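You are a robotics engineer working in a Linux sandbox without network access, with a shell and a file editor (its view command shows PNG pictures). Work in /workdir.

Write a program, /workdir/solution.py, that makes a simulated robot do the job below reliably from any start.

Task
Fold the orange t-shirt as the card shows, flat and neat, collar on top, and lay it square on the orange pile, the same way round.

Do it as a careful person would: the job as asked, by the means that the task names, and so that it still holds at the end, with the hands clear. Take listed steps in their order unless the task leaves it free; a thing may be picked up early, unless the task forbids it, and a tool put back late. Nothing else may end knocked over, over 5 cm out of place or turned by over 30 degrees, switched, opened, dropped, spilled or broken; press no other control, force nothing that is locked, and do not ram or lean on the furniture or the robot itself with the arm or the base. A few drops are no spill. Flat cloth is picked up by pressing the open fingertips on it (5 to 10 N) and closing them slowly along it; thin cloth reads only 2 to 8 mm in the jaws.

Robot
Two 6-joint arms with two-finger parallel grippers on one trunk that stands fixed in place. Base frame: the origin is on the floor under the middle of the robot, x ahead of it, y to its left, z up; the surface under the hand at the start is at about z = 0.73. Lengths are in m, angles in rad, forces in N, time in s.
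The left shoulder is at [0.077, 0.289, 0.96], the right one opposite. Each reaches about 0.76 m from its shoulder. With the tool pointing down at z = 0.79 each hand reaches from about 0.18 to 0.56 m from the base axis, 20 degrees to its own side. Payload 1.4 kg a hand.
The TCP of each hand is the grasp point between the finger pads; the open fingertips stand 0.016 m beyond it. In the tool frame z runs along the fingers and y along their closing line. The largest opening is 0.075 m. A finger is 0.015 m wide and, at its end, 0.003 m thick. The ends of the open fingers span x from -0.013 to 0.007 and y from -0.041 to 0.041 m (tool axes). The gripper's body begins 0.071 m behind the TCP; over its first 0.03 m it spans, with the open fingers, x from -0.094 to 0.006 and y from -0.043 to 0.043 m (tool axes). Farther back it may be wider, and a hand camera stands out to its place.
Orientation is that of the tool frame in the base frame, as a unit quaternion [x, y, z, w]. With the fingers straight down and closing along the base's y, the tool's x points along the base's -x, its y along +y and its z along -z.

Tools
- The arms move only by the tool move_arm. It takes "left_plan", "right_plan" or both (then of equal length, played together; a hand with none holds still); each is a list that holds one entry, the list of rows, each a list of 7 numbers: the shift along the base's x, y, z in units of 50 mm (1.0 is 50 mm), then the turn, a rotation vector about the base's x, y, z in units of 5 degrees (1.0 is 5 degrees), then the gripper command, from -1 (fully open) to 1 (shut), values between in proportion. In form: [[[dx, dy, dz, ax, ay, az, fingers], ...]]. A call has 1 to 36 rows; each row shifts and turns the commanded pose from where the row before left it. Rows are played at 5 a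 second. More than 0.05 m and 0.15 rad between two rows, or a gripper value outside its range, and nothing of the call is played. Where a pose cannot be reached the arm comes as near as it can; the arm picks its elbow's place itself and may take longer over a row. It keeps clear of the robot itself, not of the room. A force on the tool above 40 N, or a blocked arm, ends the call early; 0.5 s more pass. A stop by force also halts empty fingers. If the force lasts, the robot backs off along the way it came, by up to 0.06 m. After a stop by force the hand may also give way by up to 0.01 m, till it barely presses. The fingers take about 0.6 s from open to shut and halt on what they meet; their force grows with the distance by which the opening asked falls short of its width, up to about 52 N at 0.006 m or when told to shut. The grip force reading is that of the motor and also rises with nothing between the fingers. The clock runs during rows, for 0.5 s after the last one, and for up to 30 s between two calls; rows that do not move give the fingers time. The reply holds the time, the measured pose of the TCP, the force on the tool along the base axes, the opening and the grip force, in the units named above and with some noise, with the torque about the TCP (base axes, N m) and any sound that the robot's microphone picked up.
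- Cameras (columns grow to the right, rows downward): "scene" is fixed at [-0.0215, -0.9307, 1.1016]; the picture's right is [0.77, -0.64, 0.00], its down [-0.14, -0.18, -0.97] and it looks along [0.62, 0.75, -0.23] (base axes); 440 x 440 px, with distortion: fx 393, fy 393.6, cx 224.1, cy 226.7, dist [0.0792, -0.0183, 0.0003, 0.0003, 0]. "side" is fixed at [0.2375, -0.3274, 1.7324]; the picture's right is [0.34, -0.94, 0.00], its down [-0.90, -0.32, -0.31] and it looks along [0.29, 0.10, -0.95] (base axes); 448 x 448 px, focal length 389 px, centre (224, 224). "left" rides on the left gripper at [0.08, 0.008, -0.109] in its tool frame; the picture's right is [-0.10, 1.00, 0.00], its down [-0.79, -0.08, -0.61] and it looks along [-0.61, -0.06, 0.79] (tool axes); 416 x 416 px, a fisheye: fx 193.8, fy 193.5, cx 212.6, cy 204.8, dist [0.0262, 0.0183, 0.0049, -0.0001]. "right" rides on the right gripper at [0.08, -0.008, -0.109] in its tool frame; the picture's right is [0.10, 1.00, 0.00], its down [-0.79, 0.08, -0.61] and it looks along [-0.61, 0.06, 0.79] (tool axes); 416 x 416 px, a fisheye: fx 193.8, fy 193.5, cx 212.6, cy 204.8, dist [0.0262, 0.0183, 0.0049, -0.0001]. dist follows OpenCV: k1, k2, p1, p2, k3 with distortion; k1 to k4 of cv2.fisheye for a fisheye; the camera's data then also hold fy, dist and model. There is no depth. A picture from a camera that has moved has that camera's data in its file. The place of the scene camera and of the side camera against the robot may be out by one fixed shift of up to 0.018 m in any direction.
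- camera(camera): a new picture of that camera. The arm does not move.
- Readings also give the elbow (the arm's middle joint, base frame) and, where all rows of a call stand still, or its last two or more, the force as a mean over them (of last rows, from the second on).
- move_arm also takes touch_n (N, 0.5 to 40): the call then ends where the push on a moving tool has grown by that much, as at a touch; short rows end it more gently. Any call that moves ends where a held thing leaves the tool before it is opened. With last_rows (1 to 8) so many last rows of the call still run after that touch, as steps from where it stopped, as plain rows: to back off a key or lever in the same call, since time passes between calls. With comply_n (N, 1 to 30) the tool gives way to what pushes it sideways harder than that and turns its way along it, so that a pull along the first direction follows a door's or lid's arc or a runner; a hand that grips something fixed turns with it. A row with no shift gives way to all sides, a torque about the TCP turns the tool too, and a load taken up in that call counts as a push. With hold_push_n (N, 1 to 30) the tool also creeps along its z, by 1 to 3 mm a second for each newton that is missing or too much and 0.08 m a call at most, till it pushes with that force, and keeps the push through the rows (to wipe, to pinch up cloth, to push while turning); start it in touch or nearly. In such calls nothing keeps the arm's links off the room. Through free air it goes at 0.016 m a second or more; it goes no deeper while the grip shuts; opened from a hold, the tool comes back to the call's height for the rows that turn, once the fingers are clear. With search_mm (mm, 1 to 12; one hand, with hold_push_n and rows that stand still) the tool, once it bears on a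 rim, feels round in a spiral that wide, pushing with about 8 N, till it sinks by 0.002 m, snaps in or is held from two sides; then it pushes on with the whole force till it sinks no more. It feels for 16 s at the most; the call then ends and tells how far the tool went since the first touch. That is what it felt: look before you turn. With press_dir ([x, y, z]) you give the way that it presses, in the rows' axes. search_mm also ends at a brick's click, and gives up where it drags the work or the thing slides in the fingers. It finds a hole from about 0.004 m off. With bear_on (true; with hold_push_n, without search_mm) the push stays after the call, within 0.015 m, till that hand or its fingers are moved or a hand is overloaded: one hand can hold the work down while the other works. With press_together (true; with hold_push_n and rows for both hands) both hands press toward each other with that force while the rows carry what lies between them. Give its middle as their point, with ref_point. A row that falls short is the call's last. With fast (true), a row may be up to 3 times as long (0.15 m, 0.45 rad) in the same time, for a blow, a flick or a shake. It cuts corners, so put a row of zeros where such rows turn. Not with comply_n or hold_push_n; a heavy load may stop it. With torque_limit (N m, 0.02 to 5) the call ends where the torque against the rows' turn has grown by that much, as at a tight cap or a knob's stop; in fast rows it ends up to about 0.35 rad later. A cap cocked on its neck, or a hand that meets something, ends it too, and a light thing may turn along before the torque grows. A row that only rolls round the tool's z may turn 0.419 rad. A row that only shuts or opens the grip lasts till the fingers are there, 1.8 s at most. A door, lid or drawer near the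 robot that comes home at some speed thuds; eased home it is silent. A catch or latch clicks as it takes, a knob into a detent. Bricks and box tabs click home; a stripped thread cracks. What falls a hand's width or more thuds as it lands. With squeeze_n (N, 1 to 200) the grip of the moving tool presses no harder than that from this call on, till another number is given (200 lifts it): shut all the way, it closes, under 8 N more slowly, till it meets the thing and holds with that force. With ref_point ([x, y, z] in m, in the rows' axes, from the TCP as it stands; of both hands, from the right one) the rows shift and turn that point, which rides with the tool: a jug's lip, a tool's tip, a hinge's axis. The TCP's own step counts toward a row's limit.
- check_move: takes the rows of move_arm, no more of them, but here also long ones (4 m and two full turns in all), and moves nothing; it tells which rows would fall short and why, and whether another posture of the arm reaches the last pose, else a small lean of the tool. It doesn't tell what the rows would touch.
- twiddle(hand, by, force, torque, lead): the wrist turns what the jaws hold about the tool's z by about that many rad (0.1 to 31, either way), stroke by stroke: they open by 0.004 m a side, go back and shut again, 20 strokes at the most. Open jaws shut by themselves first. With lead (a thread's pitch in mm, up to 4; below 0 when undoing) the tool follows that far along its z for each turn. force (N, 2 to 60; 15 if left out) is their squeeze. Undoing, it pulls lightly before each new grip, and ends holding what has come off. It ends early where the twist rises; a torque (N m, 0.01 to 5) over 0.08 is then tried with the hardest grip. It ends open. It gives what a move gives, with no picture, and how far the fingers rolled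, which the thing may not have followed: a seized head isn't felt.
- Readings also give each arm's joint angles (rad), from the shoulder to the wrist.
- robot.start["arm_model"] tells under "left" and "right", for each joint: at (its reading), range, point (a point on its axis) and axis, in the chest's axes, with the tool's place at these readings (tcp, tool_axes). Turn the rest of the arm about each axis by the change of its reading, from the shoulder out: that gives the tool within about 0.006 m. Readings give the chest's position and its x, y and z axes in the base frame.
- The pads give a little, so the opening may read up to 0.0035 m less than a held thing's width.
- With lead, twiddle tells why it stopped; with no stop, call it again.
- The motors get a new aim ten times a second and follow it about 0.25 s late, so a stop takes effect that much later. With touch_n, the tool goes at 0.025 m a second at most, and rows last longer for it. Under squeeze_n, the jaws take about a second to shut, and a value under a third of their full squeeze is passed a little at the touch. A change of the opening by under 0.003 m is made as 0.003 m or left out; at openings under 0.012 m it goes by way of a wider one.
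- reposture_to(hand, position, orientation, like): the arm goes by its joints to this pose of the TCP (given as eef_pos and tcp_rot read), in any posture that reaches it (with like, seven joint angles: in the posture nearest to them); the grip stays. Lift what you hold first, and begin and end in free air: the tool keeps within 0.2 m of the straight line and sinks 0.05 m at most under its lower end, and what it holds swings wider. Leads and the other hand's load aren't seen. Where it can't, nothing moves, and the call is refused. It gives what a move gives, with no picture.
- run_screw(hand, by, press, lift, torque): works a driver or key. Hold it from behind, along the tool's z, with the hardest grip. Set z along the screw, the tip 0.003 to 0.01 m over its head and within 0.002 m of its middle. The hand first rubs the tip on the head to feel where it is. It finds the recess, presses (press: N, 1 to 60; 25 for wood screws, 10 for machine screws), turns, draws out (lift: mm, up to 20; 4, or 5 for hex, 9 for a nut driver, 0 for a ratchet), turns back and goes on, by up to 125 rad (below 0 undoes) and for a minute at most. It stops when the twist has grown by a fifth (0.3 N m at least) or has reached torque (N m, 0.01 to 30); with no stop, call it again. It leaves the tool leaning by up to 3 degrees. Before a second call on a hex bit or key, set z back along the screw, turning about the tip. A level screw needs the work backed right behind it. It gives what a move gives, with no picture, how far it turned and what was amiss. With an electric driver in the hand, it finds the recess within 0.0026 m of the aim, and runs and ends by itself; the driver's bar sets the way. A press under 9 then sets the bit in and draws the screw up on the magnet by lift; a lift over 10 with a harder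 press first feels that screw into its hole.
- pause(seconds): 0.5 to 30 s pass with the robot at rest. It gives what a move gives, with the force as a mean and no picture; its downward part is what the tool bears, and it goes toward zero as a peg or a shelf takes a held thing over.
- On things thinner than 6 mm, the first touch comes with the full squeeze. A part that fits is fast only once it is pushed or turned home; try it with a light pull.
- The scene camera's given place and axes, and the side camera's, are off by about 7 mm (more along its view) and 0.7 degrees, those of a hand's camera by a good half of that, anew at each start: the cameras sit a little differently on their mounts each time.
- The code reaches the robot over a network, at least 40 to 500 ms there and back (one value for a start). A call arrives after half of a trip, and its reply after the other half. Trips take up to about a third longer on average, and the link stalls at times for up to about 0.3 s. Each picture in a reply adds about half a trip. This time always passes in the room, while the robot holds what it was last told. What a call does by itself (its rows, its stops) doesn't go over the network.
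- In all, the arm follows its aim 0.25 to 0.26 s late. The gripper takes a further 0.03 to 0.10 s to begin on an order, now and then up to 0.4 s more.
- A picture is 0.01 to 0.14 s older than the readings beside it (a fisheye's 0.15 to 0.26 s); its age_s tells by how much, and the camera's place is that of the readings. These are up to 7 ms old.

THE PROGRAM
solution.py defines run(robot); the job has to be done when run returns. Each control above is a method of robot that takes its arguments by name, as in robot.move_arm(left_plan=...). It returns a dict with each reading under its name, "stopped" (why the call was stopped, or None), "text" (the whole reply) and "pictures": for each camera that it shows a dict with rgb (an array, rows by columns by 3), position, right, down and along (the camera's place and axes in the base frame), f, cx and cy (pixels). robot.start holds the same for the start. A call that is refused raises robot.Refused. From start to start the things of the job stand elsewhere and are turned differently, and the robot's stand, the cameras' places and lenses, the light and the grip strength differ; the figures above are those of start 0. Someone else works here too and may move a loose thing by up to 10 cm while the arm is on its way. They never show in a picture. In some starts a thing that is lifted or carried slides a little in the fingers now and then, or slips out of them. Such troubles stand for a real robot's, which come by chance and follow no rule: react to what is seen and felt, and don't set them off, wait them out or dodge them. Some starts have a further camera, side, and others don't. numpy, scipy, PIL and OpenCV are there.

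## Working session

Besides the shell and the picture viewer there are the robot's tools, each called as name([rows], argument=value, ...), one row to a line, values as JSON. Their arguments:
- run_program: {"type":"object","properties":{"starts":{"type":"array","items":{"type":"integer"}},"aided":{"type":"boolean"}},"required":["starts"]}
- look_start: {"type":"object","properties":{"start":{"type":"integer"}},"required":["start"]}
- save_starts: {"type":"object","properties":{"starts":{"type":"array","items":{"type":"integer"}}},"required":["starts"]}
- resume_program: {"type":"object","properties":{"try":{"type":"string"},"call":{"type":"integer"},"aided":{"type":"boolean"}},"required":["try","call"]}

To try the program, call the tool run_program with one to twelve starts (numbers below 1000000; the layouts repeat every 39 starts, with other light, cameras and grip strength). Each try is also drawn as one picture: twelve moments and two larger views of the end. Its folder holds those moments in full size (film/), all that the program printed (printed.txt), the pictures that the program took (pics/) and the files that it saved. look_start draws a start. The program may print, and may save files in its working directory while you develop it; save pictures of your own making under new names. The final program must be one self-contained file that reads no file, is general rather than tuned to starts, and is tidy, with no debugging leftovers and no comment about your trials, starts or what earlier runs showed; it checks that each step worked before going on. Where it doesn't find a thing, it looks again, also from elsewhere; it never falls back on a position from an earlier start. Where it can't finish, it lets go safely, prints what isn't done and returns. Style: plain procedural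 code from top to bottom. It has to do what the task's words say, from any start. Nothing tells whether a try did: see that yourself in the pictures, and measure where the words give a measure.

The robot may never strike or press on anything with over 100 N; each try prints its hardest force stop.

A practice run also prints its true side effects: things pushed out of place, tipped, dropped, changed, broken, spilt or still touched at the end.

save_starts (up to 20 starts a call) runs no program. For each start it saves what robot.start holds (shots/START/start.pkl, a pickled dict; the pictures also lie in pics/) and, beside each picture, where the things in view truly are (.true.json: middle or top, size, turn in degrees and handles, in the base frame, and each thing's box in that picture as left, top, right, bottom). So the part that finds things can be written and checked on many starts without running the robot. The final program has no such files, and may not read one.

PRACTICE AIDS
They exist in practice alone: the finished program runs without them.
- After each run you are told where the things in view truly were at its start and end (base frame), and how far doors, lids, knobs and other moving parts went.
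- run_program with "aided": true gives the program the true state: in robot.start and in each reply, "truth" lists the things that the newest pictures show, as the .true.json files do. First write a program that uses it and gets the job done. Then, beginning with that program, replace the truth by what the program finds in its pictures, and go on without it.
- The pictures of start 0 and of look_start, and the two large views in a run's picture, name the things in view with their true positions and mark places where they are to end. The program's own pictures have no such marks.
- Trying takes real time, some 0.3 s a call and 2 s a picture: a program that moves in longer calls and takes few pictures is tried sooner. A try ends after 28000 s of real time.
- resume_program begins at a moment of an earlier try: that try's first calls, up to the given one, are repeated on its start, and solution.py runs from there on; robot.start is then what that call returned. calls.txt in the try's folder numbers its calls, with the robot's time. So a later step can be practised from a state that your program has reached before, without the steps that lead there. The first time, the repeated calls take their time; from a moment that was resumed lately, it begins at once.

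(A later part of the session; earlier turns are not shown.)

```bash
cd /workdir && cat src/a_core.py
```

```text
"""Fold the orange t-shirt as the card shows (face down, sides in, hem up, turn over) and lay it on the orange pile.

The hands' cameras find the shirt and the pile. The flat shirt's outline also serves to learn how far the soft arms
are from where they read. Between the folds the shirt is slid round on the table, to where both hands reach it.
A frame is (x, y, angle) on the table; u runs along its angle and v to the left of it.
"""
import re
from types import SimpleNamespace

import cv2
import numpy as np
from scipy.optimize import least_squares
from scipy.spatial.transform import Rotation as Rot

HANDS = ('left', 'right')
SIDE = {'left': 1, 'right': -1}
UP = np.array([0.0, 0.0, 1.0])
TABLE = 0.73
TWO_LAYERS = TABLE + 0.006

# The arm: link lengths; wrist, fingertips and body in the tool frame; the front and top of the plate that the arms
# stand on; the jaws' largest opening; and the joints' stiffness (N m per rad) and the lag that friction gives them.
SHOULDER_OUT, UPPER_ARM, FOREARM, WRIST_LINK, ELBOW_OFFSET = 0.02, 0.264, 0.2524, 0.074, 0.24
WRIST = np.array([-0.044, 0.0, -0.1666])
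TIP = np.array([0.003, 0.0, 0.016])
OPEN_TIPS = np.array([[0.006, -0.0393, 0.016], [0.006, 0.0393, 0.016]])
BODY = np.array([[x, y, -0.075] for x in (-0.094, 0.006) for y in (-0.043, 0.043)])
PLATE = 0.165, 0.89
WIDEST = 0.075
STIFFNESS = np.array([80, 80, 80, 20, 10, 10])
FRICTION = np.radians([0.3, 1.05, 0.85, 0.75, 0.5, 0.65])

# Half of the flat shirt's outline: along it from the middle of the hem, and across it.
HALF = [(0, 0.182), (0.296, 0.182), (0.282, 0.221), (0.383, 0.285), (0.451, 0.169),
        (0.489, 0.07), (0.5, 0.059), (0.489, 0.037)]
NECK, MIDDLE = 0.484, (0.25, 0)
OUTLINE = np.array(HALF + [(NECK, 0)] + [(x, -y) for x, y in HALF[::-1]])

# The card's size, the shirt's outlines on the way to it, and the pile's outline, with the heights of their rims.
HALF_WIDTH, HALF_LENGTH, FOLD_TO_NECK = 0.1015, 0.12, 0.237
ONE_SIDE_IN = np.vstack([[(0, HALF_WIDTH + 0.002), (0.474, HALF_WIDTH + 0.002)], OUTLINE[5:]])
STRIP = np.vstack([[(0, HALF_WIDTH), (0.474, HALF_WIDTH)], OUTLINE[5:12], [(0.474, -HALF_WIDTH), (0, -HALF_WIDTH)]])
SQUARE = np.array([(-1, 1), (1, 1), (1, -1), (-1, -1)])
PACKET, PILE = SQUARE * [HALF_LENGTH, HALF_WIDTH + 0.002], SQUARE * [0.1145, 0.102]
FLAT_RIM, STRIP_RIM, PACKET_RIM, PILE_RIM, PILE_TOP = TABLE + np.array([0.003, 0.007, 0.011, 0.03, 0.041])

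# What the jaws read at the least on cloth, and on both halves of the packet.
HELD, BOTH_HALVES = 0.0006, 0.005

# The turn-over: how far from the packet's middle line the hands hold it, the cloth that their jaws gather, and how
# much more of it the right ones do; where along the pile the hands begin, and their height at the end.
GRIP, PLEAT, SKEW = 0.072, 0.064, 0.004
LAY_START, LAY_HEIGHT = -0.155, PILE_TOP + 0.023

# How far the pile may be shifted and turned to bring it within reach.
PILE_SHIFT, PILE_TURN = 0.04, 0.3

# The postures from which the flat shirt is seen: place of the left hand, yaw, tilt and the tilt's bearing.
POSTURES = ((0.31, 0.12, 0.84, 0, 0, 0), (0.43, 0.16, 0.86, 45, 12, -20), (0.56, 0.17, 1.05, 0, 50, -10),
            (0.58, 0.13, 0.86, -15, 35, -15), (0.46, 0.24, 0.88, -45, 0, 0), (0.31, 0.17, 0.87, -95, 0, 0),
            (0.42, 0.19, 0.97, -90, 15, -90))

# An arm's error: six joint offsets, four joints' sag per N m, a shift, and its camera's mount.
ERROR_MEAN = np.r_[0, -0.032, 0.04, 0, 0, 0, 0.0012, -0.0036, 0.0128, 0.018, 0, 0, 0.0025, 0, 0, 0, 0, -0.002, 0]
ERROR_SPREAD = np.r_[0.015, 0.025, 0.025, 0.06, 0.03, 0.04, 0.002, 0.002, 0.005, 0.008, 0.004, 0.008, 0.005,
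                     [0.004] * 3, [0.006] * 3]

# What is known so far: the robot, its last readings, the arms' errors and aims, and the pile's frame.
S = SimpleNamespace()


class Failed(Exception):
    """A step did not work and cannot be made good."""


class Again(Failed):
    """A step has to begin anew, with a fresh look."""


# ---------------------------------------------------------------- the arms

def unit(v):
    return np.asarray(v, float) / max(np.linalg.norm(v), 1e-9)


def turn(vector):
    return Rot.from_rotvec(vector).as_matrix()


def rotvec(matrix):
    return Rot.from_matrix(matrix).as_rotvec()


def tool(yaw=0.0, tilt=0.0, toward=0.0):
    """Fingers down and closing along y, turned by yaw, then tilted to point toward a bearing (degrees)."""
    a = np.radians(toward)
    lean = turn(np.radians(tilt) * np.array([np.sin(a), -np.cos(a), 0]))
    return lean @ turn(np.radians(yaw) * UP) @ np.diag([-1.0, 1.0, -1.0])


def chain(hand, p, R):
    """The joints' places and axes at a TCP pose, and the room left to the arm's limits (m)."""
    wrist = p + R @ WRIST
    out = unit((wrist - S.base[hand]) * [1, 1, 0])
    pitch = np.cross(UP, out)
    link = unit(R[:, 2] - (R[:, 2] @ pitch) * pitch)
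    shoulder = S.base[hand] + SHOULDER_OUT * out
    fourth = wrist - WRIST_LINK * link
    d = fourth - shoulder
    span = np.linalg.norm(d)
    cosine = (UPPER_ARM ** 2 + span ** 2 - FOREARM ** 2) / (2 * UPPER_ARM * span)
    rise = np.arctan2(d[2], d @ out) + np.arccos(np.clip(cosine, -1, 1))
    elbow = shoulder + UPPER_ARM * (np.cos(rise) * out + np.sin(rise) * UP)
    fore = unit(fourth - elbow)
    bend = np.arctan2(np.cross(fore, link) @ pitch, fore @ link) - ELBOW_OFFSET
    across = np.cross(pitch, link)
    roll = np.arccos(np.clip(R[:, 0] @ across, -1, 1))
    spare = min(UPPER_ARM + FOREARM - span, 0.15 * (1.536 - abs(bend)), 0.15 * (2.059 - roll))
    points = np.array([S.base[hand], shoulder, elbow, fourth, wrist, wrist])
    return points, np.array([UP, pitch, pitch, pitch, across, R[:, 2]]), spare


def joint_basis(hand, p, R):
    """How each joint's offset and sag shifts and turns the tool at this pose (6 x 10)."""
    points, axes, _ = chain(hand, p, R)
    twists = np.hstack([np.cross(axes, p - points), axes])
    centres = np.array([(points[1] + points[2]) / 2, (points[2] + points[3]) / 2, points[4],
                        p + R @ [-0.04, 0, -0.08]])
    weights = -9.81 * np.outer([1.3, 1.0, 0.85, 0.7], UP)
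    loads = [np.cross(centres[j - 1:] - points[j], weights[j - 1:]).sum(0) @ axes[j] for j in range(1, 5)]
    return np.vstack([twists, twists[1:5] * np.array(loads)[:, None]]).T


def error_basis(hand, p, R):
    """The same, with shifts counted from the middle of the work, and a free shift (6 x 13)."""
    return np.hstack([joint_basis(hand, p, R) - S.middle[hand], np.eye(6, 3)])


def true_pose(hand, p, R):
    """Where the fingertips really are when the TCP reads p, R."""
    e = error_basis(hand, p, R) @ S.error[hand][:13]
    R = turn(e[3:]) @ R
    return p + e[:3] + R @ TIP, R


def read_pose(hand, tip, R):
    """What the TCP has to read for the fingertips to be at tip, R."""
    p, Q = np.asarray(tip, float) - R @ TIP, R
    for _ in range(2):
        e = error_basis(hand, p, Q) @ S.error[hand][:13]
        p, Q = np.asarray(tip) - R @ TIP - e[:3], turn(-e[3:]) @ R
    return p, Q


def room(hand, tip, R):
    """What a pose leaves to the arm's limits and, for the hand's body, wrist and camera, to the table and the robot."""
    parts = tip + (np.vstack([BODY, WRIST, S.mount[hand][0]]) - TIP) @ R.T
    clear = np.minimum(parts[:, 2] - TABLE, np.maximum(parts[:, 0] - PLATE[0], parts[:, 2] - PLATE[1]))
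    return min(chain(hand, *read_pose(hand, tip, R))[2], (clear - [0, 0, 0, 0, 0.04, 0.02]).min())


def reachable(hand, tip, R, axes=None):
    """The orientation nearest to R in which the fingertips reach a place with room to spare."""
    axes = [[np.cos(a), np.sin(a), 0] for a in np.radians(np.arange(0, 360, 30))] if axes is None else axes
    best = room(hand, tip, R), R
    for angle in np.radians(np.arange(3, 76, 3)):
        if best[0] < 0.018:
            options = [turn(angle * np.asarray(axis)) @ R for axis in axes]
            best = max([best] + [(room(hand, tip, Q), Q) for Q in options], key=lambda option: option[0])
    return best[1]


def reading(hand):
    return np.array(S.now[hand + '_eef_pos']), Rot.from_quat(S.now[hand + '_tcp_rot']).as_matrix()


def where(hand):
    return true_pose(hand, *reading(hand))


def width(hand):
    return S.now[hand + '_grip_width']


def begin(robot):
    S.robot, S.now, S.expected = robot, robot.start, None
    S.base, S.middle, S.mount, S.error, S.aim, S.opening, S.goal = ({} for _ in range(7))
    for hand in HANDS:
        model, picture = robot.start['arm_model'][hand], robot.start['pictures'][hand]
        S.base[hand] = np.array([*model['point'][0][:2], model['point'][1][2]]) + robot.start['chest position']
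        S.middle[hand] = joint_basis(hand, np.array([0.35, 0.15 * SIDE[hand], 0.85]), tool())
        S.middle[hand][3:] = 0
        p, R = reading(hand)
        S.mount[hand] = R.T @ (picture['position'] - p), R.T @ camera_axes(picture)
        S.error[hand] = ERROR_MEAN * 0
        S.aim[hand] = p, R
        S.opening[hand] = WIDEST
        S.goal[hand] = (*where(hand), WIDEST, 0.0)


def rows_between(old, new, fast):
    """Equal rows that take each hand from its old (TCP place, orientation) to its new one, with an opening."""
    shifts = {hand: np.r_[(p - old[hand][0]) / 0.05, np.degrees(rotvec(R @ old[hand][1].T)) / 5]
              for hand, (p, R, _) in new.items()}
    size = max(max(np.linalg.norm(d[:3]) / 0.99, np.linalg.norm(d[3:]) / 1.7) for d in shifts.values())
    parts = 1 + int(size / (3 if fast else 1))
    return [{hand: [*map(float, d / parts), float(np.clip(1 - 2 * new[hand][2] / WIDEST, -1, 1))]
             for hand, d in shifts.items()}] * parts


def play(steps, fast=False):
    """Play each hand's list of (TCP place, orientation, opening). One stop, or a few short rows, are passed over."""
    todo, trouble = [dict(zip(steps, poses)) for poses in zip(*steps.values())], 0
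    while todo:
        rows, owners = [], []
        for index, (old, new) in enumerate(zip([S.aim] + todo, todo)):
            rows += rows_between(old, new, fast)
            owners += [index] * (len(rows) - len(owners))
        rows = rows[:36] if len(rows) <= 36 else rows[:owners.index(owners[36])]
        S.now = S.robot.move_arm(fast=fast, **{hand + '_plan': [[row[hand] for row in rows]] for hand in steps})
        cut = re.search(r'(?:stopped in|as the arm can:) row (\d+)', S.now['text'])
        rows = rows[:max(int(cut.group(1)), 1)] if cut else rows
        for hand in steps:
            for row in np.array([row[hand] for row in rows]):
                S.aim[hand] = S.aim[hand][0] + 0.05 * row[:3], turn(np.radians(5 * row[3:6])) @ S.aim[hand][1]
            if S.now['stopped'] or hand + ' hand out of reach' in S.now['text']:
                S.aim[hand] = reading(hand)
            S.opening[hand] = todo[owners[len(rows) - 1]][hand][2]
        if cut and 'left the tool' not in S.now['text']:
            trouble += 4 if S.now['stopped'] else 1
        if trouble > 7:
            raise Failed(S.now['stopped'] or 'a place was out of reach')
        todo = todo[owners[len(rows) - 1] + 1:]


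def swing(hand, tip, old, new):
    """The turn from one orientation to another: the long way round where the short one meets the wrist's stop."""
    short = rotvec(new @ old.T)
    ways = [short, short - 2 * np.pi * unit(short)][:1 + (np.linalg.norm(short) > 2.1)]
    return max(ways, key=lambda way: room(hand, tip, turn(way / 2) @ old))


def jacobian(hand, p, R):
    points, axes, _ = chain(hand, p, R)
    return np.hstack([np.cross(axes, p - points), axes]).T


def joint_change(hand, old, new):
    """The change of the joint angles between two TCP poses that lie close together."""
    twist = np.r_[new[0] - old[0], rotvec(new[1] @ old[1].T)]
    return np.linalg.lstsq(jacobian(hand, *old), twist, rcond=1e-3)[0]


def give(hand, p, R, push):
    """How far the joints give way when the fingertips push down with a force."""
    points, axes, _ = chain(hand, p, R)
    return -push * np.cross(axes, p + R @ TIP - points)[:, 2] / STIFFNESS


def move(ways, speed=0.22, rest=0):
    """Lead the fingertips through waypoints (place, orientation, opening, push); None keeps the last one's."""
    at, last, lead, bounds, steps = {}, {}, {}, {}, {}
    for hand in ways:
        at[hand], last[hand], steps[hand] = (*where(hand), S.opening[hand], S.goal[hand][3]), reading(hand), []
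        lead[hand] = joint_change(hand, last[hand], S.aim[hand]) - give(hand, *last[hand], S.goal[hand][3])
        bounds[hand] = np.clip(lead[hand], -1.6 * FRICTION, -FRICTION), np.clip(lead[hand], FRICTION, 1.6 * FRICTION)
    for waypoints in zip(*ways.values()):
        for hand, given in zip(ways, waypoints):
            tip, R, opening, push = (old if new is None else np.asarray(new, float)
                                     for old, new in zip(S.goal[hand], (*given, None, None, None)))
            S.goal[hand] = tip, reachable(hand, tip, R), opening, push
        spin = {hand: swing(hand, S.goal[hand][0], at[hand][1], S.goal[hand][1]) for hand in ways}
        count = int(np.ceil(max(max(np.linalg.norm(S.goal[hand][0] - at[hand][0]) / (0.2 * speed),
                                    np.linalg.norm(spin[hand]) / max(0.13, 0.4 * speed),
                                    abs(S.goal[hand][3] - at[hand][3]) / 4.1, 1) for hand in ways)))
        for hand in ways:
            (p0, R0, w0, f0), (p1, _, w1, f1) = at[hand], S.goal[hand]
            for t in np.arange(1, count + 1) / count:
                p, R = read_pose(hand, p0 + t * (p1 - p0), turn(t * spin[hand]) @ R0)
                lead[hand] = np.clip(lead[hand] + 2 * joint_change(hand, last[hand], (p, R)), *bounds[hand])
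                ahead = jacobian(hand, p, R) @ (lead[hand] + give(hand, p, R, f0 + t * (f1 - f0)))
                steps[hand].append((p + ahead[:3], turn(ahead[3:]) @ R, float(w0 + t * (w1 - w0))))
                last[hand] = p, R
            at[hand] = S.goal[hand]
    for hand in ways:
        steps[hand] += steps[hand][-1:] * rest
    play(steps, speed > 0.25)


def settle(hands, tolerance=0.003, tries=2):
    """Work off what the soft joints leave between the fingertips and their goals."""
    for _ in range(tries):
        off = [hand for hand in hands if np.linalg.norm(where(hand)[0] - S.goal[hand][0]) > tolerance]
        if off:
            move({hand: [S.goal[hand]] for hand in off}, rest=1)


# ---------------------------------------------------------------- the cameras

def camera_axes(picture):
    return np.array([picture['right'], picture['down'], picture['along']]).T


def lens_angle(picture, t):
    k = picture['dist']
    return 1 + t ** 2 * (k[0] + t ** 2 * (k[1] + t ** 2 * (k[2] + t ** 2 * k[3])))


def rays(picture, uv):
    """Directions in the camera's frame through the pixels of a hand's fisheye."""
    d = (np.asarray(uv, float) - [picture['cx'], picture['cy']]) / [picture['f'], picture['fy']]
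    r = np.maximum(np.linalg.norm(d, axis=-1), 1e-9)
    t = r.copy()
    for _ in range(15):
        t = r / lens_angle(picture, t)
    return np.concatenate([d * (np.sin(t) / r)[..., None], np.cos(t)[..., None]], -1)


def pixels(picture, d):
    """Pixels of directions in the camera's frame."""
    r = np.maximum(np.hypot(d[..., 0], d[..., 1]), 1e-9)
    t = np.minimum(np.arctan2(r, d[..., 2]), 1.7)
    scale = (t * lens_angle(picture, t) / r)[..., None]
    return d[..., :2] * scale * [picture['f'], picture['fy']] + [picture['cx'], picture['cy']]


def orange(rgb):
    """How orange each pixel is: 0 for the table, 1 for cloth."""
    r, g, b = np.moveaxis(rgb.astype(np.float32), -1, 0)
    vivid, bright, reddish = ((r - b) / (r + 8) - 0.25) / 0.5, (r - 35) / 30, (r / (g + 1) - 1.0) / 0.3
    return np.clip(np.minimum.reduce([vivid, bright, reddish]), 0, 1)


def make_view(hand, picture):
    """A hand's picture with its cloth, what the robot hides of the table, and the cloth's rim."""
    rgb = picture['rgb']
    cloth = orange(rgb)
    rows, columns = np.indices(cloth.shape)
    hidden = ((rgb.max(-1) < 75) & (cloth < 0.3)).astype(np.uint8)
    hidden = cv2.dilate(cv2.morphologyEx(hidden, cv2.MORPH_OPEN, np.ones((2, 2))), np.ones((7, 7))) > 0
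    hidden |= np.hypot(columns - picture['cx'], rows - picture['cy']) > 1.11 * picture['f']
    hidden[:3] = hidden[-3:] = hidden[:, :3] = hidden[:, -3:] = True
    fine = (cv2.resize(cloth, None, fx=4, fy=4, interpolation=cv2.INTER_LINEAR) > 0.5).astype(np.uint8)
    contours = cv2.findContours(fine, cv2.RETR_EXTERNAL, cv2.CHAIN_APPROX_NONE)[0]
    rim = np.vstack([np.zeros((0, 2))] + [(c[::8, 0] + 0.5) / 4 for c in contours if cv2.contourArea(c) > 16 * 60])
    rim = rim[~hidden[rim[:, 1].astype(int), rim[:, 0].astype(int)]]
    R = Rot.from_matrix(camera_axes(picture) @ S.mount[hand][1].T).as_matrix()
    p = picture['position'] - R @ S.mount[hand][0]
    return SimpleNamespace(hand=hand, picture=picture, cloth=cloth, hidden=hidden, rim=rays(picture, rim),
                           p=p, R=R, basis=error_basis(hand, p, R))


def take(*hands):
    return [make_view(hand, S.robot.camera(camera=hand)['pictures'][hand]) for hand in hands]


def mount(hand, error):
    return S.mount[hand][0] + error[13:16], turn(error[16:19]) @ S.mount[hand][1]


def eye(view, error=None):
    """The true place and axes of the camera that took a view."""
    error = S.error[view.hand] if error is None else error
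    e = view.basis @ error[:13]
    R = turn(e[3:]) @ view.R
    place, axes = mount(view.hand, error)
    return view.p + e[:3] + R @ place, R @ axes


def on_plane(place, directions, z):
    """Where rays meet a level plane, and how many radians of the view a metre there fills."""
    down = np.maximum(-directions[:, 2], 0.05)
    distance = (place[2] - z) / down
    return place[:2] + directions[:, :2] * distance[:, None], np.minimum(1, 1.5 * down) / distance


def rim_points(view, z=FLAT_RIM):
    place, axes = eye(view)
    return on_plane(place, view.rim @ axes.T, z)


def sample(view, image, points):
    """An image of the view looked up at points of the room (rows x columns x 3)."""
    place, axes = eye(view)
    uv = pixels(view.picture, (points - place) @ axes).astype(np.float32) - 0.5
    return cv2.remap(image, uv[..., 0], uv[..., 1], cv2.INTER_LINEAR, borderMode=cv2.BORDER_REPLICATE)


def plan_view(views, xy, z=FLAT_RIM):
    """For a grid of points on a level plane: how orange the views show them, and whether any shows them."""
    points = np.concatenate([xy, np.full(xy.shape[:2] + (1,), z)], -1)
    total, weight = np.zeros(xy.shape[:2]), np.zeros(xy.shape[:2])
    for view in views:
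        d = points - eye(view)[0]
        w = (1 - sample(view, view.hidden.astype(np.float32), points)) * (d[..., 2] / (d ** 2).sum(-1)) ** 4
        total += w * sample(view, view.cloth, points)
        weight += w
    return total / np.maximum(weight, 1e-9), weight > 1e-3


def grid(x0, x1, y0, y1, step):
    return np.stack(np.meshgrid(np.arange(x0, x1, step), np.arange(y0, y1, step), indexing='ij'), -1)


# ---------------------------------------------------------------- the flat shirt, and the arms' errors

def spin2(angle):
    return np.array([[np.cos(angle), -np.sin(angle)], [np.sin(angle), np.cos(angle)]])


def placed(frame, local):
    """Points of a frame (x, y, angle) on the table, in the base frame."""
    return np.asarray(local, float) @ spin2(frame[2]).T + frame[:2]


def local_to(frame, points):
    return (np.asarray(points, float) - frame[:2]) @ spin2(frame[2])


def outline_distance(outline, points):
    """Signed distance of points from an outline; below 0 inside."""
    edges = np.roll(outline, -1, 0) - outline
    dx, dy = points[:, :1] - outline[:, 0], points[:, 1:] - outline[:, 1]
    t = np.clip((dx * edges[:, 0] + dy * edges[:, 1]) / (edges ** 2).sum(1), 0, 1)
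    distance = np.sqrt(((dx - t * edges[:, 0]) ** 2 + (dy - t * edges[:, 1]) ** 2).min(1))
    crossed = ((dy < 0) != (dy < edges[:, 1])) & ((dx * edges[:, 1] - dy * edges[:, 0]) * edges[:, 1] < 0)
    return np.where(crossed.sum(1) % 2, -distance, distance)


def spot(views, outline, angles, z=FLAT_RIM, allowed=None):
    """The frame in which an outline best covers the orange in the views, and how well it does."""
    step, middle = 0.01, (outline.min(0) + outline.max(0)) / 2
    xy, patch = grid(-0.3, 1.2, -1.1, 1.0, step), grid(-0.4, 0.4001, -0.4, 0.4001, step)
    cloth, seen = plan_view(views, xy, z)
    evidence = np.where(seen, 2 * cloth - 1, 0).astype(np.float32)
    centres = xy[40:-40, 40:-40]
    best = (-np.inf, None)
    for angle in angles:
        d = outline_distance(outline, patch.reshape(-1, 2) @ spin2(angle) + middle).reshape(patch.shape[:2])
        template = np.where(d < 0, 1, np.where(d < 0.04, -1, 0)).astype(np.float32)
        score = cv2.matchTemplate(evidence, template, cv2.TM_CCORR) / np.abs(template).sum()
        if allowed:
            score[~allowed(centres)] = -1
        i, j = np.unravel_index(score.argmax(), score.shape)
        if score[i, j] > best[0]:
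            best = score[i, j], np.r_[centres[i, j] - spin2(angle) @ middle, angle]
    return best[1], best[0]


def rim_of(views, z):
    """The cloth's rim on a level plane as the views show it from fairly near."""
    points, fill = map(np.concatenate, zip(*[rim_points(view, z) for view in views]))
    return points[fill > 1.5]


def refine(points, outline, frame):
    """The frame in which an outline fits the rim points near it best."""
    for gate in (0.03, 0.015):
        close = points[np.abs(outline_distance(outline, local_to(frame, points))) < gate]
        if len(close) > 20:
            frame = least_squares(lambda f: outline_distance(outline, local_to(f, close)), frame,
                                  loss='cauchy', f_scale=gate / 5, x_scale=[1, 1, 4]).x
    return frame


def edge(points, a, b, gate=0.03):
    """The two ends of the straight edge that the rim shows near the line from a to b."""
    a, b = np.asarray(a, float), np.asarray(b, float)
    along = unit(b - a)
    across = np.array([-along[1], along[0]])
    t, d = (points - a) @ along / np.linalg.norm(b - a), (points - a) @ across
    close = (t > 0) & (t < 1) & (np.abs(d) < gate)
    if close.sum() < 8:
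        return np.array([a, b])
    t, d = t[close], d[close]
    ends = least_squares(lambda e: np.r_[e[0] + t * (e[1] - e[0]) - d, 0.2 * (e[1] - e[0])], [np.median(d)] * 2,
                         loss='cauchy', f_scale=0.003).x
    return np.array([a + ends[0] * across, b + ends[1] * across])


def find_fingertips(view):
    """The pixels of the two open fingertips in a view."""
    place, axes = S.mount[view.hand]
    found = []
    for u, v in np.round(pixels(view.picture, (OPEN_TIPS - place) @ axes)).astype(int):
        window = cv2.resize(view.picture['rgb'][v - 20:v + 20, u - 20:u + 20], None, fx=4, fy=4,
                            interpolation=cv2.INTER_CUBIC).max(-1).astype(float)
        dark = window < 0.5 * (np.percentile(window, 3) + np.percentile(window, 40))
        labels = cv2.connectedComponents(dark.astype(np.uint8))[1]
        rows, columns = np.nonzero(labels == np.bincount(np.r_[0, labels[-1][labels[-1] > 0]]).argmax())
        found.append(np.array([columns[rows <= rows.min() + 3].mean() + 0.5, rows.min()]) / 4 + [u - 20, v - 20])
    return np.array(found)


def calibrate(views, frame):
    """Fit both arms' errors and the shirt's frame so that the views agree; return these and each view's miss."""
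    tips = {hand: np.median([find_fingertips(v) for v in views if v.hand == hand], 0) for hand in HANDS}
    lens = {v.hand: v.picture for v in views}
    size = len(ERROR_MEAN)

    def errors(x):
        return dict(zip(HANDS, ERROR_MEAN + x[3:].reshape(2, size) * ERROR_SPREAD))

    def misses(x, rims):
        error, out = errors(x), []
        for view, rim in zip(views, rims):
            place, axes = eye(view, error[view.hand])
            points, fill = on_plane(place, rim @ axes.T, FLAT_RIM)
            miss = outline_distance(OUTLINE, local_to(frame + 0.02 * x[:3], points))
            out.append(np.array([miss, np.minimum(0.3 * fill, 1.5)]))
        return out

    def residuals(x, rims, weights, scale):
        miss = np.hstack(misses(x, rims))[0] * weights
        out = [np.sign(miss) * np.sqrt(np.log1p((miss / scale) ** 2)) * scale / max(scale, 0.004), x[3:]]
        for hand, error in errors(x).items():
            place, axes = mount(hand, error)
            out.append((pixels(lens[hand], (OPEN_TIPS - place) @ axes) - tips[hand]).ravel() / 0.5)
        return np.concatenate(out)

    x = np.zeros(3 + 2 * size)
    everything = [view.rim for view in views]
    for gate, scale, stride in ((0.09, 0.025, 6), (0.08, 0.015, 5), (0.04, 0.008, 4), (0.02, 0.004, 3),
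                                (0.012, 0.002, 2)):
        rims = [rim[(np.abs(miss) < gate) & (weight > 0.35)][::stride]
                for rim, (miss, weight) in zip(everything, misses(x, everything))]
        x = least_squares(residuals, x, args=(rims, np.hstack(misses(x, rims))[1], scale), max_nfev=10).x
    remains = [np.abs(miss * weight)[np.abs(miss) < 0.04] for miss, weight in misses(x, everything)]
    return frame + 0.02 * x[:3], errors(x), np.array([np.median(m) if len(m) > 20 else np.inf for m in remains])
```

```bash
cd /workdir && cat src/b_hands.py
```

```text
# ---------------------------------------------------------------- looking

def at_height(xy, z):
    return np.array([xy[0], xy[1], z])


def point(frame, u, v, z):
    return at_height(placed(frame, [u, v]), z)


def direction(frame, u, v):
    return at_height(spin2(frame[2]) @ [u, v], 0)


def frame_at(centre, angle, local_centre):
    return np.r_[np.asarray(centre) - spin2(angle) @ local_centre, angle]


def crossing(one, other):
    """Where two lines, each given by two points, cross."""
    (a, b), (c, d) = np.asarray(one, float), np.asarray(other, float)
    return a + np.linalg.solve(np.array([b - a, c - d]).T, c - a)[0] * (b - a)


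def beside(line, u):
    """How far across its frame a line lies at u."""
    return crossing(line, [(u, 0), (u, 1)])[1]


def facing(hand, lean=0.0, yaw=0.0):
    """Closing along x with the camera outboard, leaning toward the other hand, then turned by yaw (degrees)."""
    return tool(yaw - 90 * SIDE[hand], lean, yaw - 90 * SIDE[hand])


def tilted(R, degrees, onward):
    """R, tilted so that the fingers point that much further onward."""
    return turn(np.radians(degrees) * np.cross(onward, UP)) @ R


def raised(hand, z=0.82):
    """A waypoint straight above the fingertips."""
    return at_height(where(hand)[0], max(where(hand)[0][2], z)), None, None, 0


def survey():
    """Look at the flat shirt from many postures and learn the arms' errors from it; return its frame and the views."""
    for x, z in ((0.36, 0.99), (0.44, 1.05), (0.32, 1.08)):
        move({hand: [((x, 0.17 * s, z), tool(0, 10), WIDEST)] for hand, s in SIDE.items()}, rest=3)
        views = take(*HANDS)
        frame, cover = spot(views, OUTLINE, np.radians(np.arange(-180, 180, 6)))
        if cover < 0.35:
            continue
        middle = np.clip(placed(frame, MIDDLE)[1], -0.1, 0.1)
        for x, y, z, yaw, tilt, toward in POSTURES:
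            move({hand: [((x, middle + s * y, z), tool(s * yaw, tilt, s * toward))] for hand, s in SIDE.items()},
                 rest=3)
            views += take(*HANDS)
        frame, errors, misses = calibrate(views, frame)
        if np.sum(misses > 0.003) < 2:
            S.error = errors
            return frame, views
    raise Failed('no flat shirt was found')


def look(centre):
    """Pictures of both hands from above a place on the table."""
    x = np.clip(centre[0], 0.3, 0.5)
    move({hand: [raised(hand), ((x, centre[1] + 0.19 * s, 0.97), facing(hand, 15), WIDEST)]
          for hand, s in SIDE.items()}, speed=0.24, rest=3)
    return take(*HANDS)


def near(centre, radius):
    return lambda xy: np.linalg.norm(xy - centre, axis=-1) < radius


def find(outline, guess, z):
    """Look for the shirt, of this outline, around a guess; return its frame and its rim in that frame."""
    centre, views = placed(guess, (outline.min(0) + outline.max(0)) / 2), []
    for aside in ((0, 0), (-0.08, 0.06), (0.04, -0.08)):
        views += look(centre + aside)
        frame, cover = spot(views, outline, guess[2] + np.radians(np.arange(-40, 41, 4)), z, near(centre, 0.15))
        if cover > 0.65:
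            rim = rim_of(views, z)
            frame = refine(rim, outline, frame)
            rim = local_to(frame, rim)
            S.expected = outline, frame, z
            return frame, rim[np.abs(outline_distance(outline, rim)) < 0.06]
    raise Failed('the shirt does not lie in the shape that it should have')


def look_right(places):
    """Pictures of the right hand, pointing down, from above these (place, yaw)."""
    views = []
    for xy, yaw in places:
        move({'right': [raised('right', 0.9), (at_height(xy, 0.985), tool(yaw), WIDEST)]}, rest=3)
        views += take('right')
    return views


def find_pile(views, shirt, radius):
    """The frame of the pile, which lies beyond a radius from the shirt; more pictures are taken where need be."""
    def apart(xy):
        return ~near(shirt, radius)(xy)

    for more in ([], [((0.36, -0.3), 0), ((0.4, -0.45), 0)], [((0.5, -0.35), -60), ((0.3, -0.5), -90)]):
        views = views + look_right(more)
        frame, cover = spot(views, PILE, np.radians(np.arange(-44, 45, 4)), PILE_RIM, apart)
        if cover > 0.45:
            return refine(rim_of(views, PILE_RIM), PILE, frame)
    raise Failed('the pile was not found')


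def agreement(views, outline, frame, z):
    """The share of the table beside an outline's edges, close to the hands, that the views show as it should be."""
    xy = grid(0.1, 0.9, -0.7, 0.7, 0.007)
    cloth, seen = plan_view(views, xy, z)
    use = seen & np.any([near(view.p[:2], 0.13)(xy) for view in views], 0)
    d = outline_distance(outline, local_to(frame, xy[use]))
    right = ((cloth[use] > 0.5) == (d < 0))[(np.abs(d) > 0.015) & (np.abs(d) < 0.06)]
    return right.mean() if len(right) > 50 else 1.0


# ---------------------------------------------------------------- handling cloth

def paths(*poses):
    """Each hand's waypoints out of a sequence of poses of both."""
    return {hand: [pose[hand] for pose in poses] for hand in poses[0]}


def touch_down(grips, opening, push):
    """Set the fingertips down at their (place, orientation) and press, unless the shirt has moved since the look."""
    move({hand: [(tip + 0.08 * UP, R, opening, 0)] for hand, (tip, R) in grips.items()}, rest=2)
    if S.expected and agreement(take(*grips), *S.expected) < 0.9:
        raise Again('the shirt was not where it had been seen')
    S.expected = None
    move({hand: [(tip + z * UP,) for z in (0.035, 0.018, 0.013)] for hand, (tip, R) in grips.items()}, rest=1)
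    settle(grips, 0.004, 1)
    if any(np.linalg.norm(where(hand)[0] - tip - 0.013 * UP) > 0.02 for hand, (tip, R) in grips.items()):
        raise Again('a hand did not get to the cloth')
    move({hand: [(tip + 0.006 * UP,), (tip,), (None, None, None, push)] for hand, (tip, R) in grips.items()}, rest=1)


def holding(least=HELD):
    return all(width(hand) > least for hand in HANDS)


def check_hold():
    if not holding():
        raise Failed('the shirt slipped out of the fingers')


def pinch(grips, opening, push=7, least=HELD):
    """Press the open fingertips on the cloth, close them slowly along it, and lift a little."""
    touch_down(grips, opening, push)
    play({hand: [(S.aim[hand][0] - 0.0004 * (k % 2) * UP, S.aim[hand][1], (1 - t) * opening)
                 for k, t in enumerate((0.2, 0.4, 0.6, 0.8, 1, 1, 1), 1)] for hand in grips})
    tips = {hand: where(hand)[0] for hand in grips}
    move({hand: [(tip, None, 0, 2), (tip + 0.002 * UP, None, 0, 0), (tip + 0.006 * UP,), (tip + 0.018 * UP,)]
          for hand, tip in tips.items()}, rest=1)
    if not holding(least):
        move({hand: [(tip + 0.006 * UP,), (None, None, opening / 2), (None, None, opening), (tip + 0.04 * UP,)]
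              for hand, tip in tips.items()}, speed=0.1)
        raise Again('the fingers did not get hold of the cloth')


def grip_span():
    """The place midway between the hands, and half their distance."""
    left, right = where('left')[0][:2], where('right')[0][:2]
    return (left + right) / 2, np.linalg.norm(left - right) / 2


def let_go(onward, opening, sweep, unhook=None):
    """Open with the trailing finger at rest, let it sweep the pinched edge onward, and lift the fingers clear.

    Where an arm is at its full stretch, the sweep bends toward that arm's side. The hand named by unhook goes back a
    little before it rises, so that thin cloth cannot stay hooked on its fingertip."""
    ways = {}
    for hand in HANDS:
        tip, R = S.goal[hand][:2]
        aside = R[:, 1] * np.sign(R[:, 1] @ onward) * opening / 2
        for angle in np.radians(np.arange(0, 80, 5)):
            swept = (sweep + opening / 2) * turn(SIDE[hand] * angle * UP) @ onward
            end = tip + aside + swept - opening / 2 * onward
            if room(hand, end, reachable(hand, end, R)) > 0.002:
                break
        ways[hand] = [(tip + t * aside, R, t * opening, 0) for t in (0.35, 0.7, 1)]
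        ways[hand] += [(end - (hand == unhook) * back * onward + z * UP,)
                       for back, z in ((0, 0), (0.025, 0.008), (0.033, 0.03), (0.033, 0.06))]
    move(ways, speed=0.09)


def slide(frame, middle, stops, spots, z, lean=0.0, follow=1.0):
    """Slide a thing under shut fingertips at its spots (place, orientation), its middle going through stops."""
    def pose(hand, at):
        place, R = spots[hand]
        return point(at, *place, z), tilted(turn(follow * (at[2] - frame[2]) * UP) @ R, lean, [0, -SIDE[hand], 0])

    touch_down({hand: pose(hand, frame) for hand in spots}, 0, 4)
    last, frames = np.r_[placed(frame, middle), frame[2]], []
    for stop in np.array(stops):
        count = int(np.ceil(abs(stop[2] - last[2]) / 0.125 + 0.001))
        frames += [frame_at((x, y), angle, middle) for x, y, angle in np.linspace(last, stop, count + 1)[1:]]
        last = stop
    move({hand: [pose(hand, at) for at in frames] for hand in spots}, speed=0.18, rest=1)
    tips = {hand: at_height(where(hand)[0], z) for hand in spots}
    move({hand: [(tip + 0.005 * UP, None, None, 0), (tip + 0.04 * UP,), (tip + [0, 0.05 * SIDE[hand], 0.07],)]
          for hand, tip in tips.items()})
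    return frames[-1]
```

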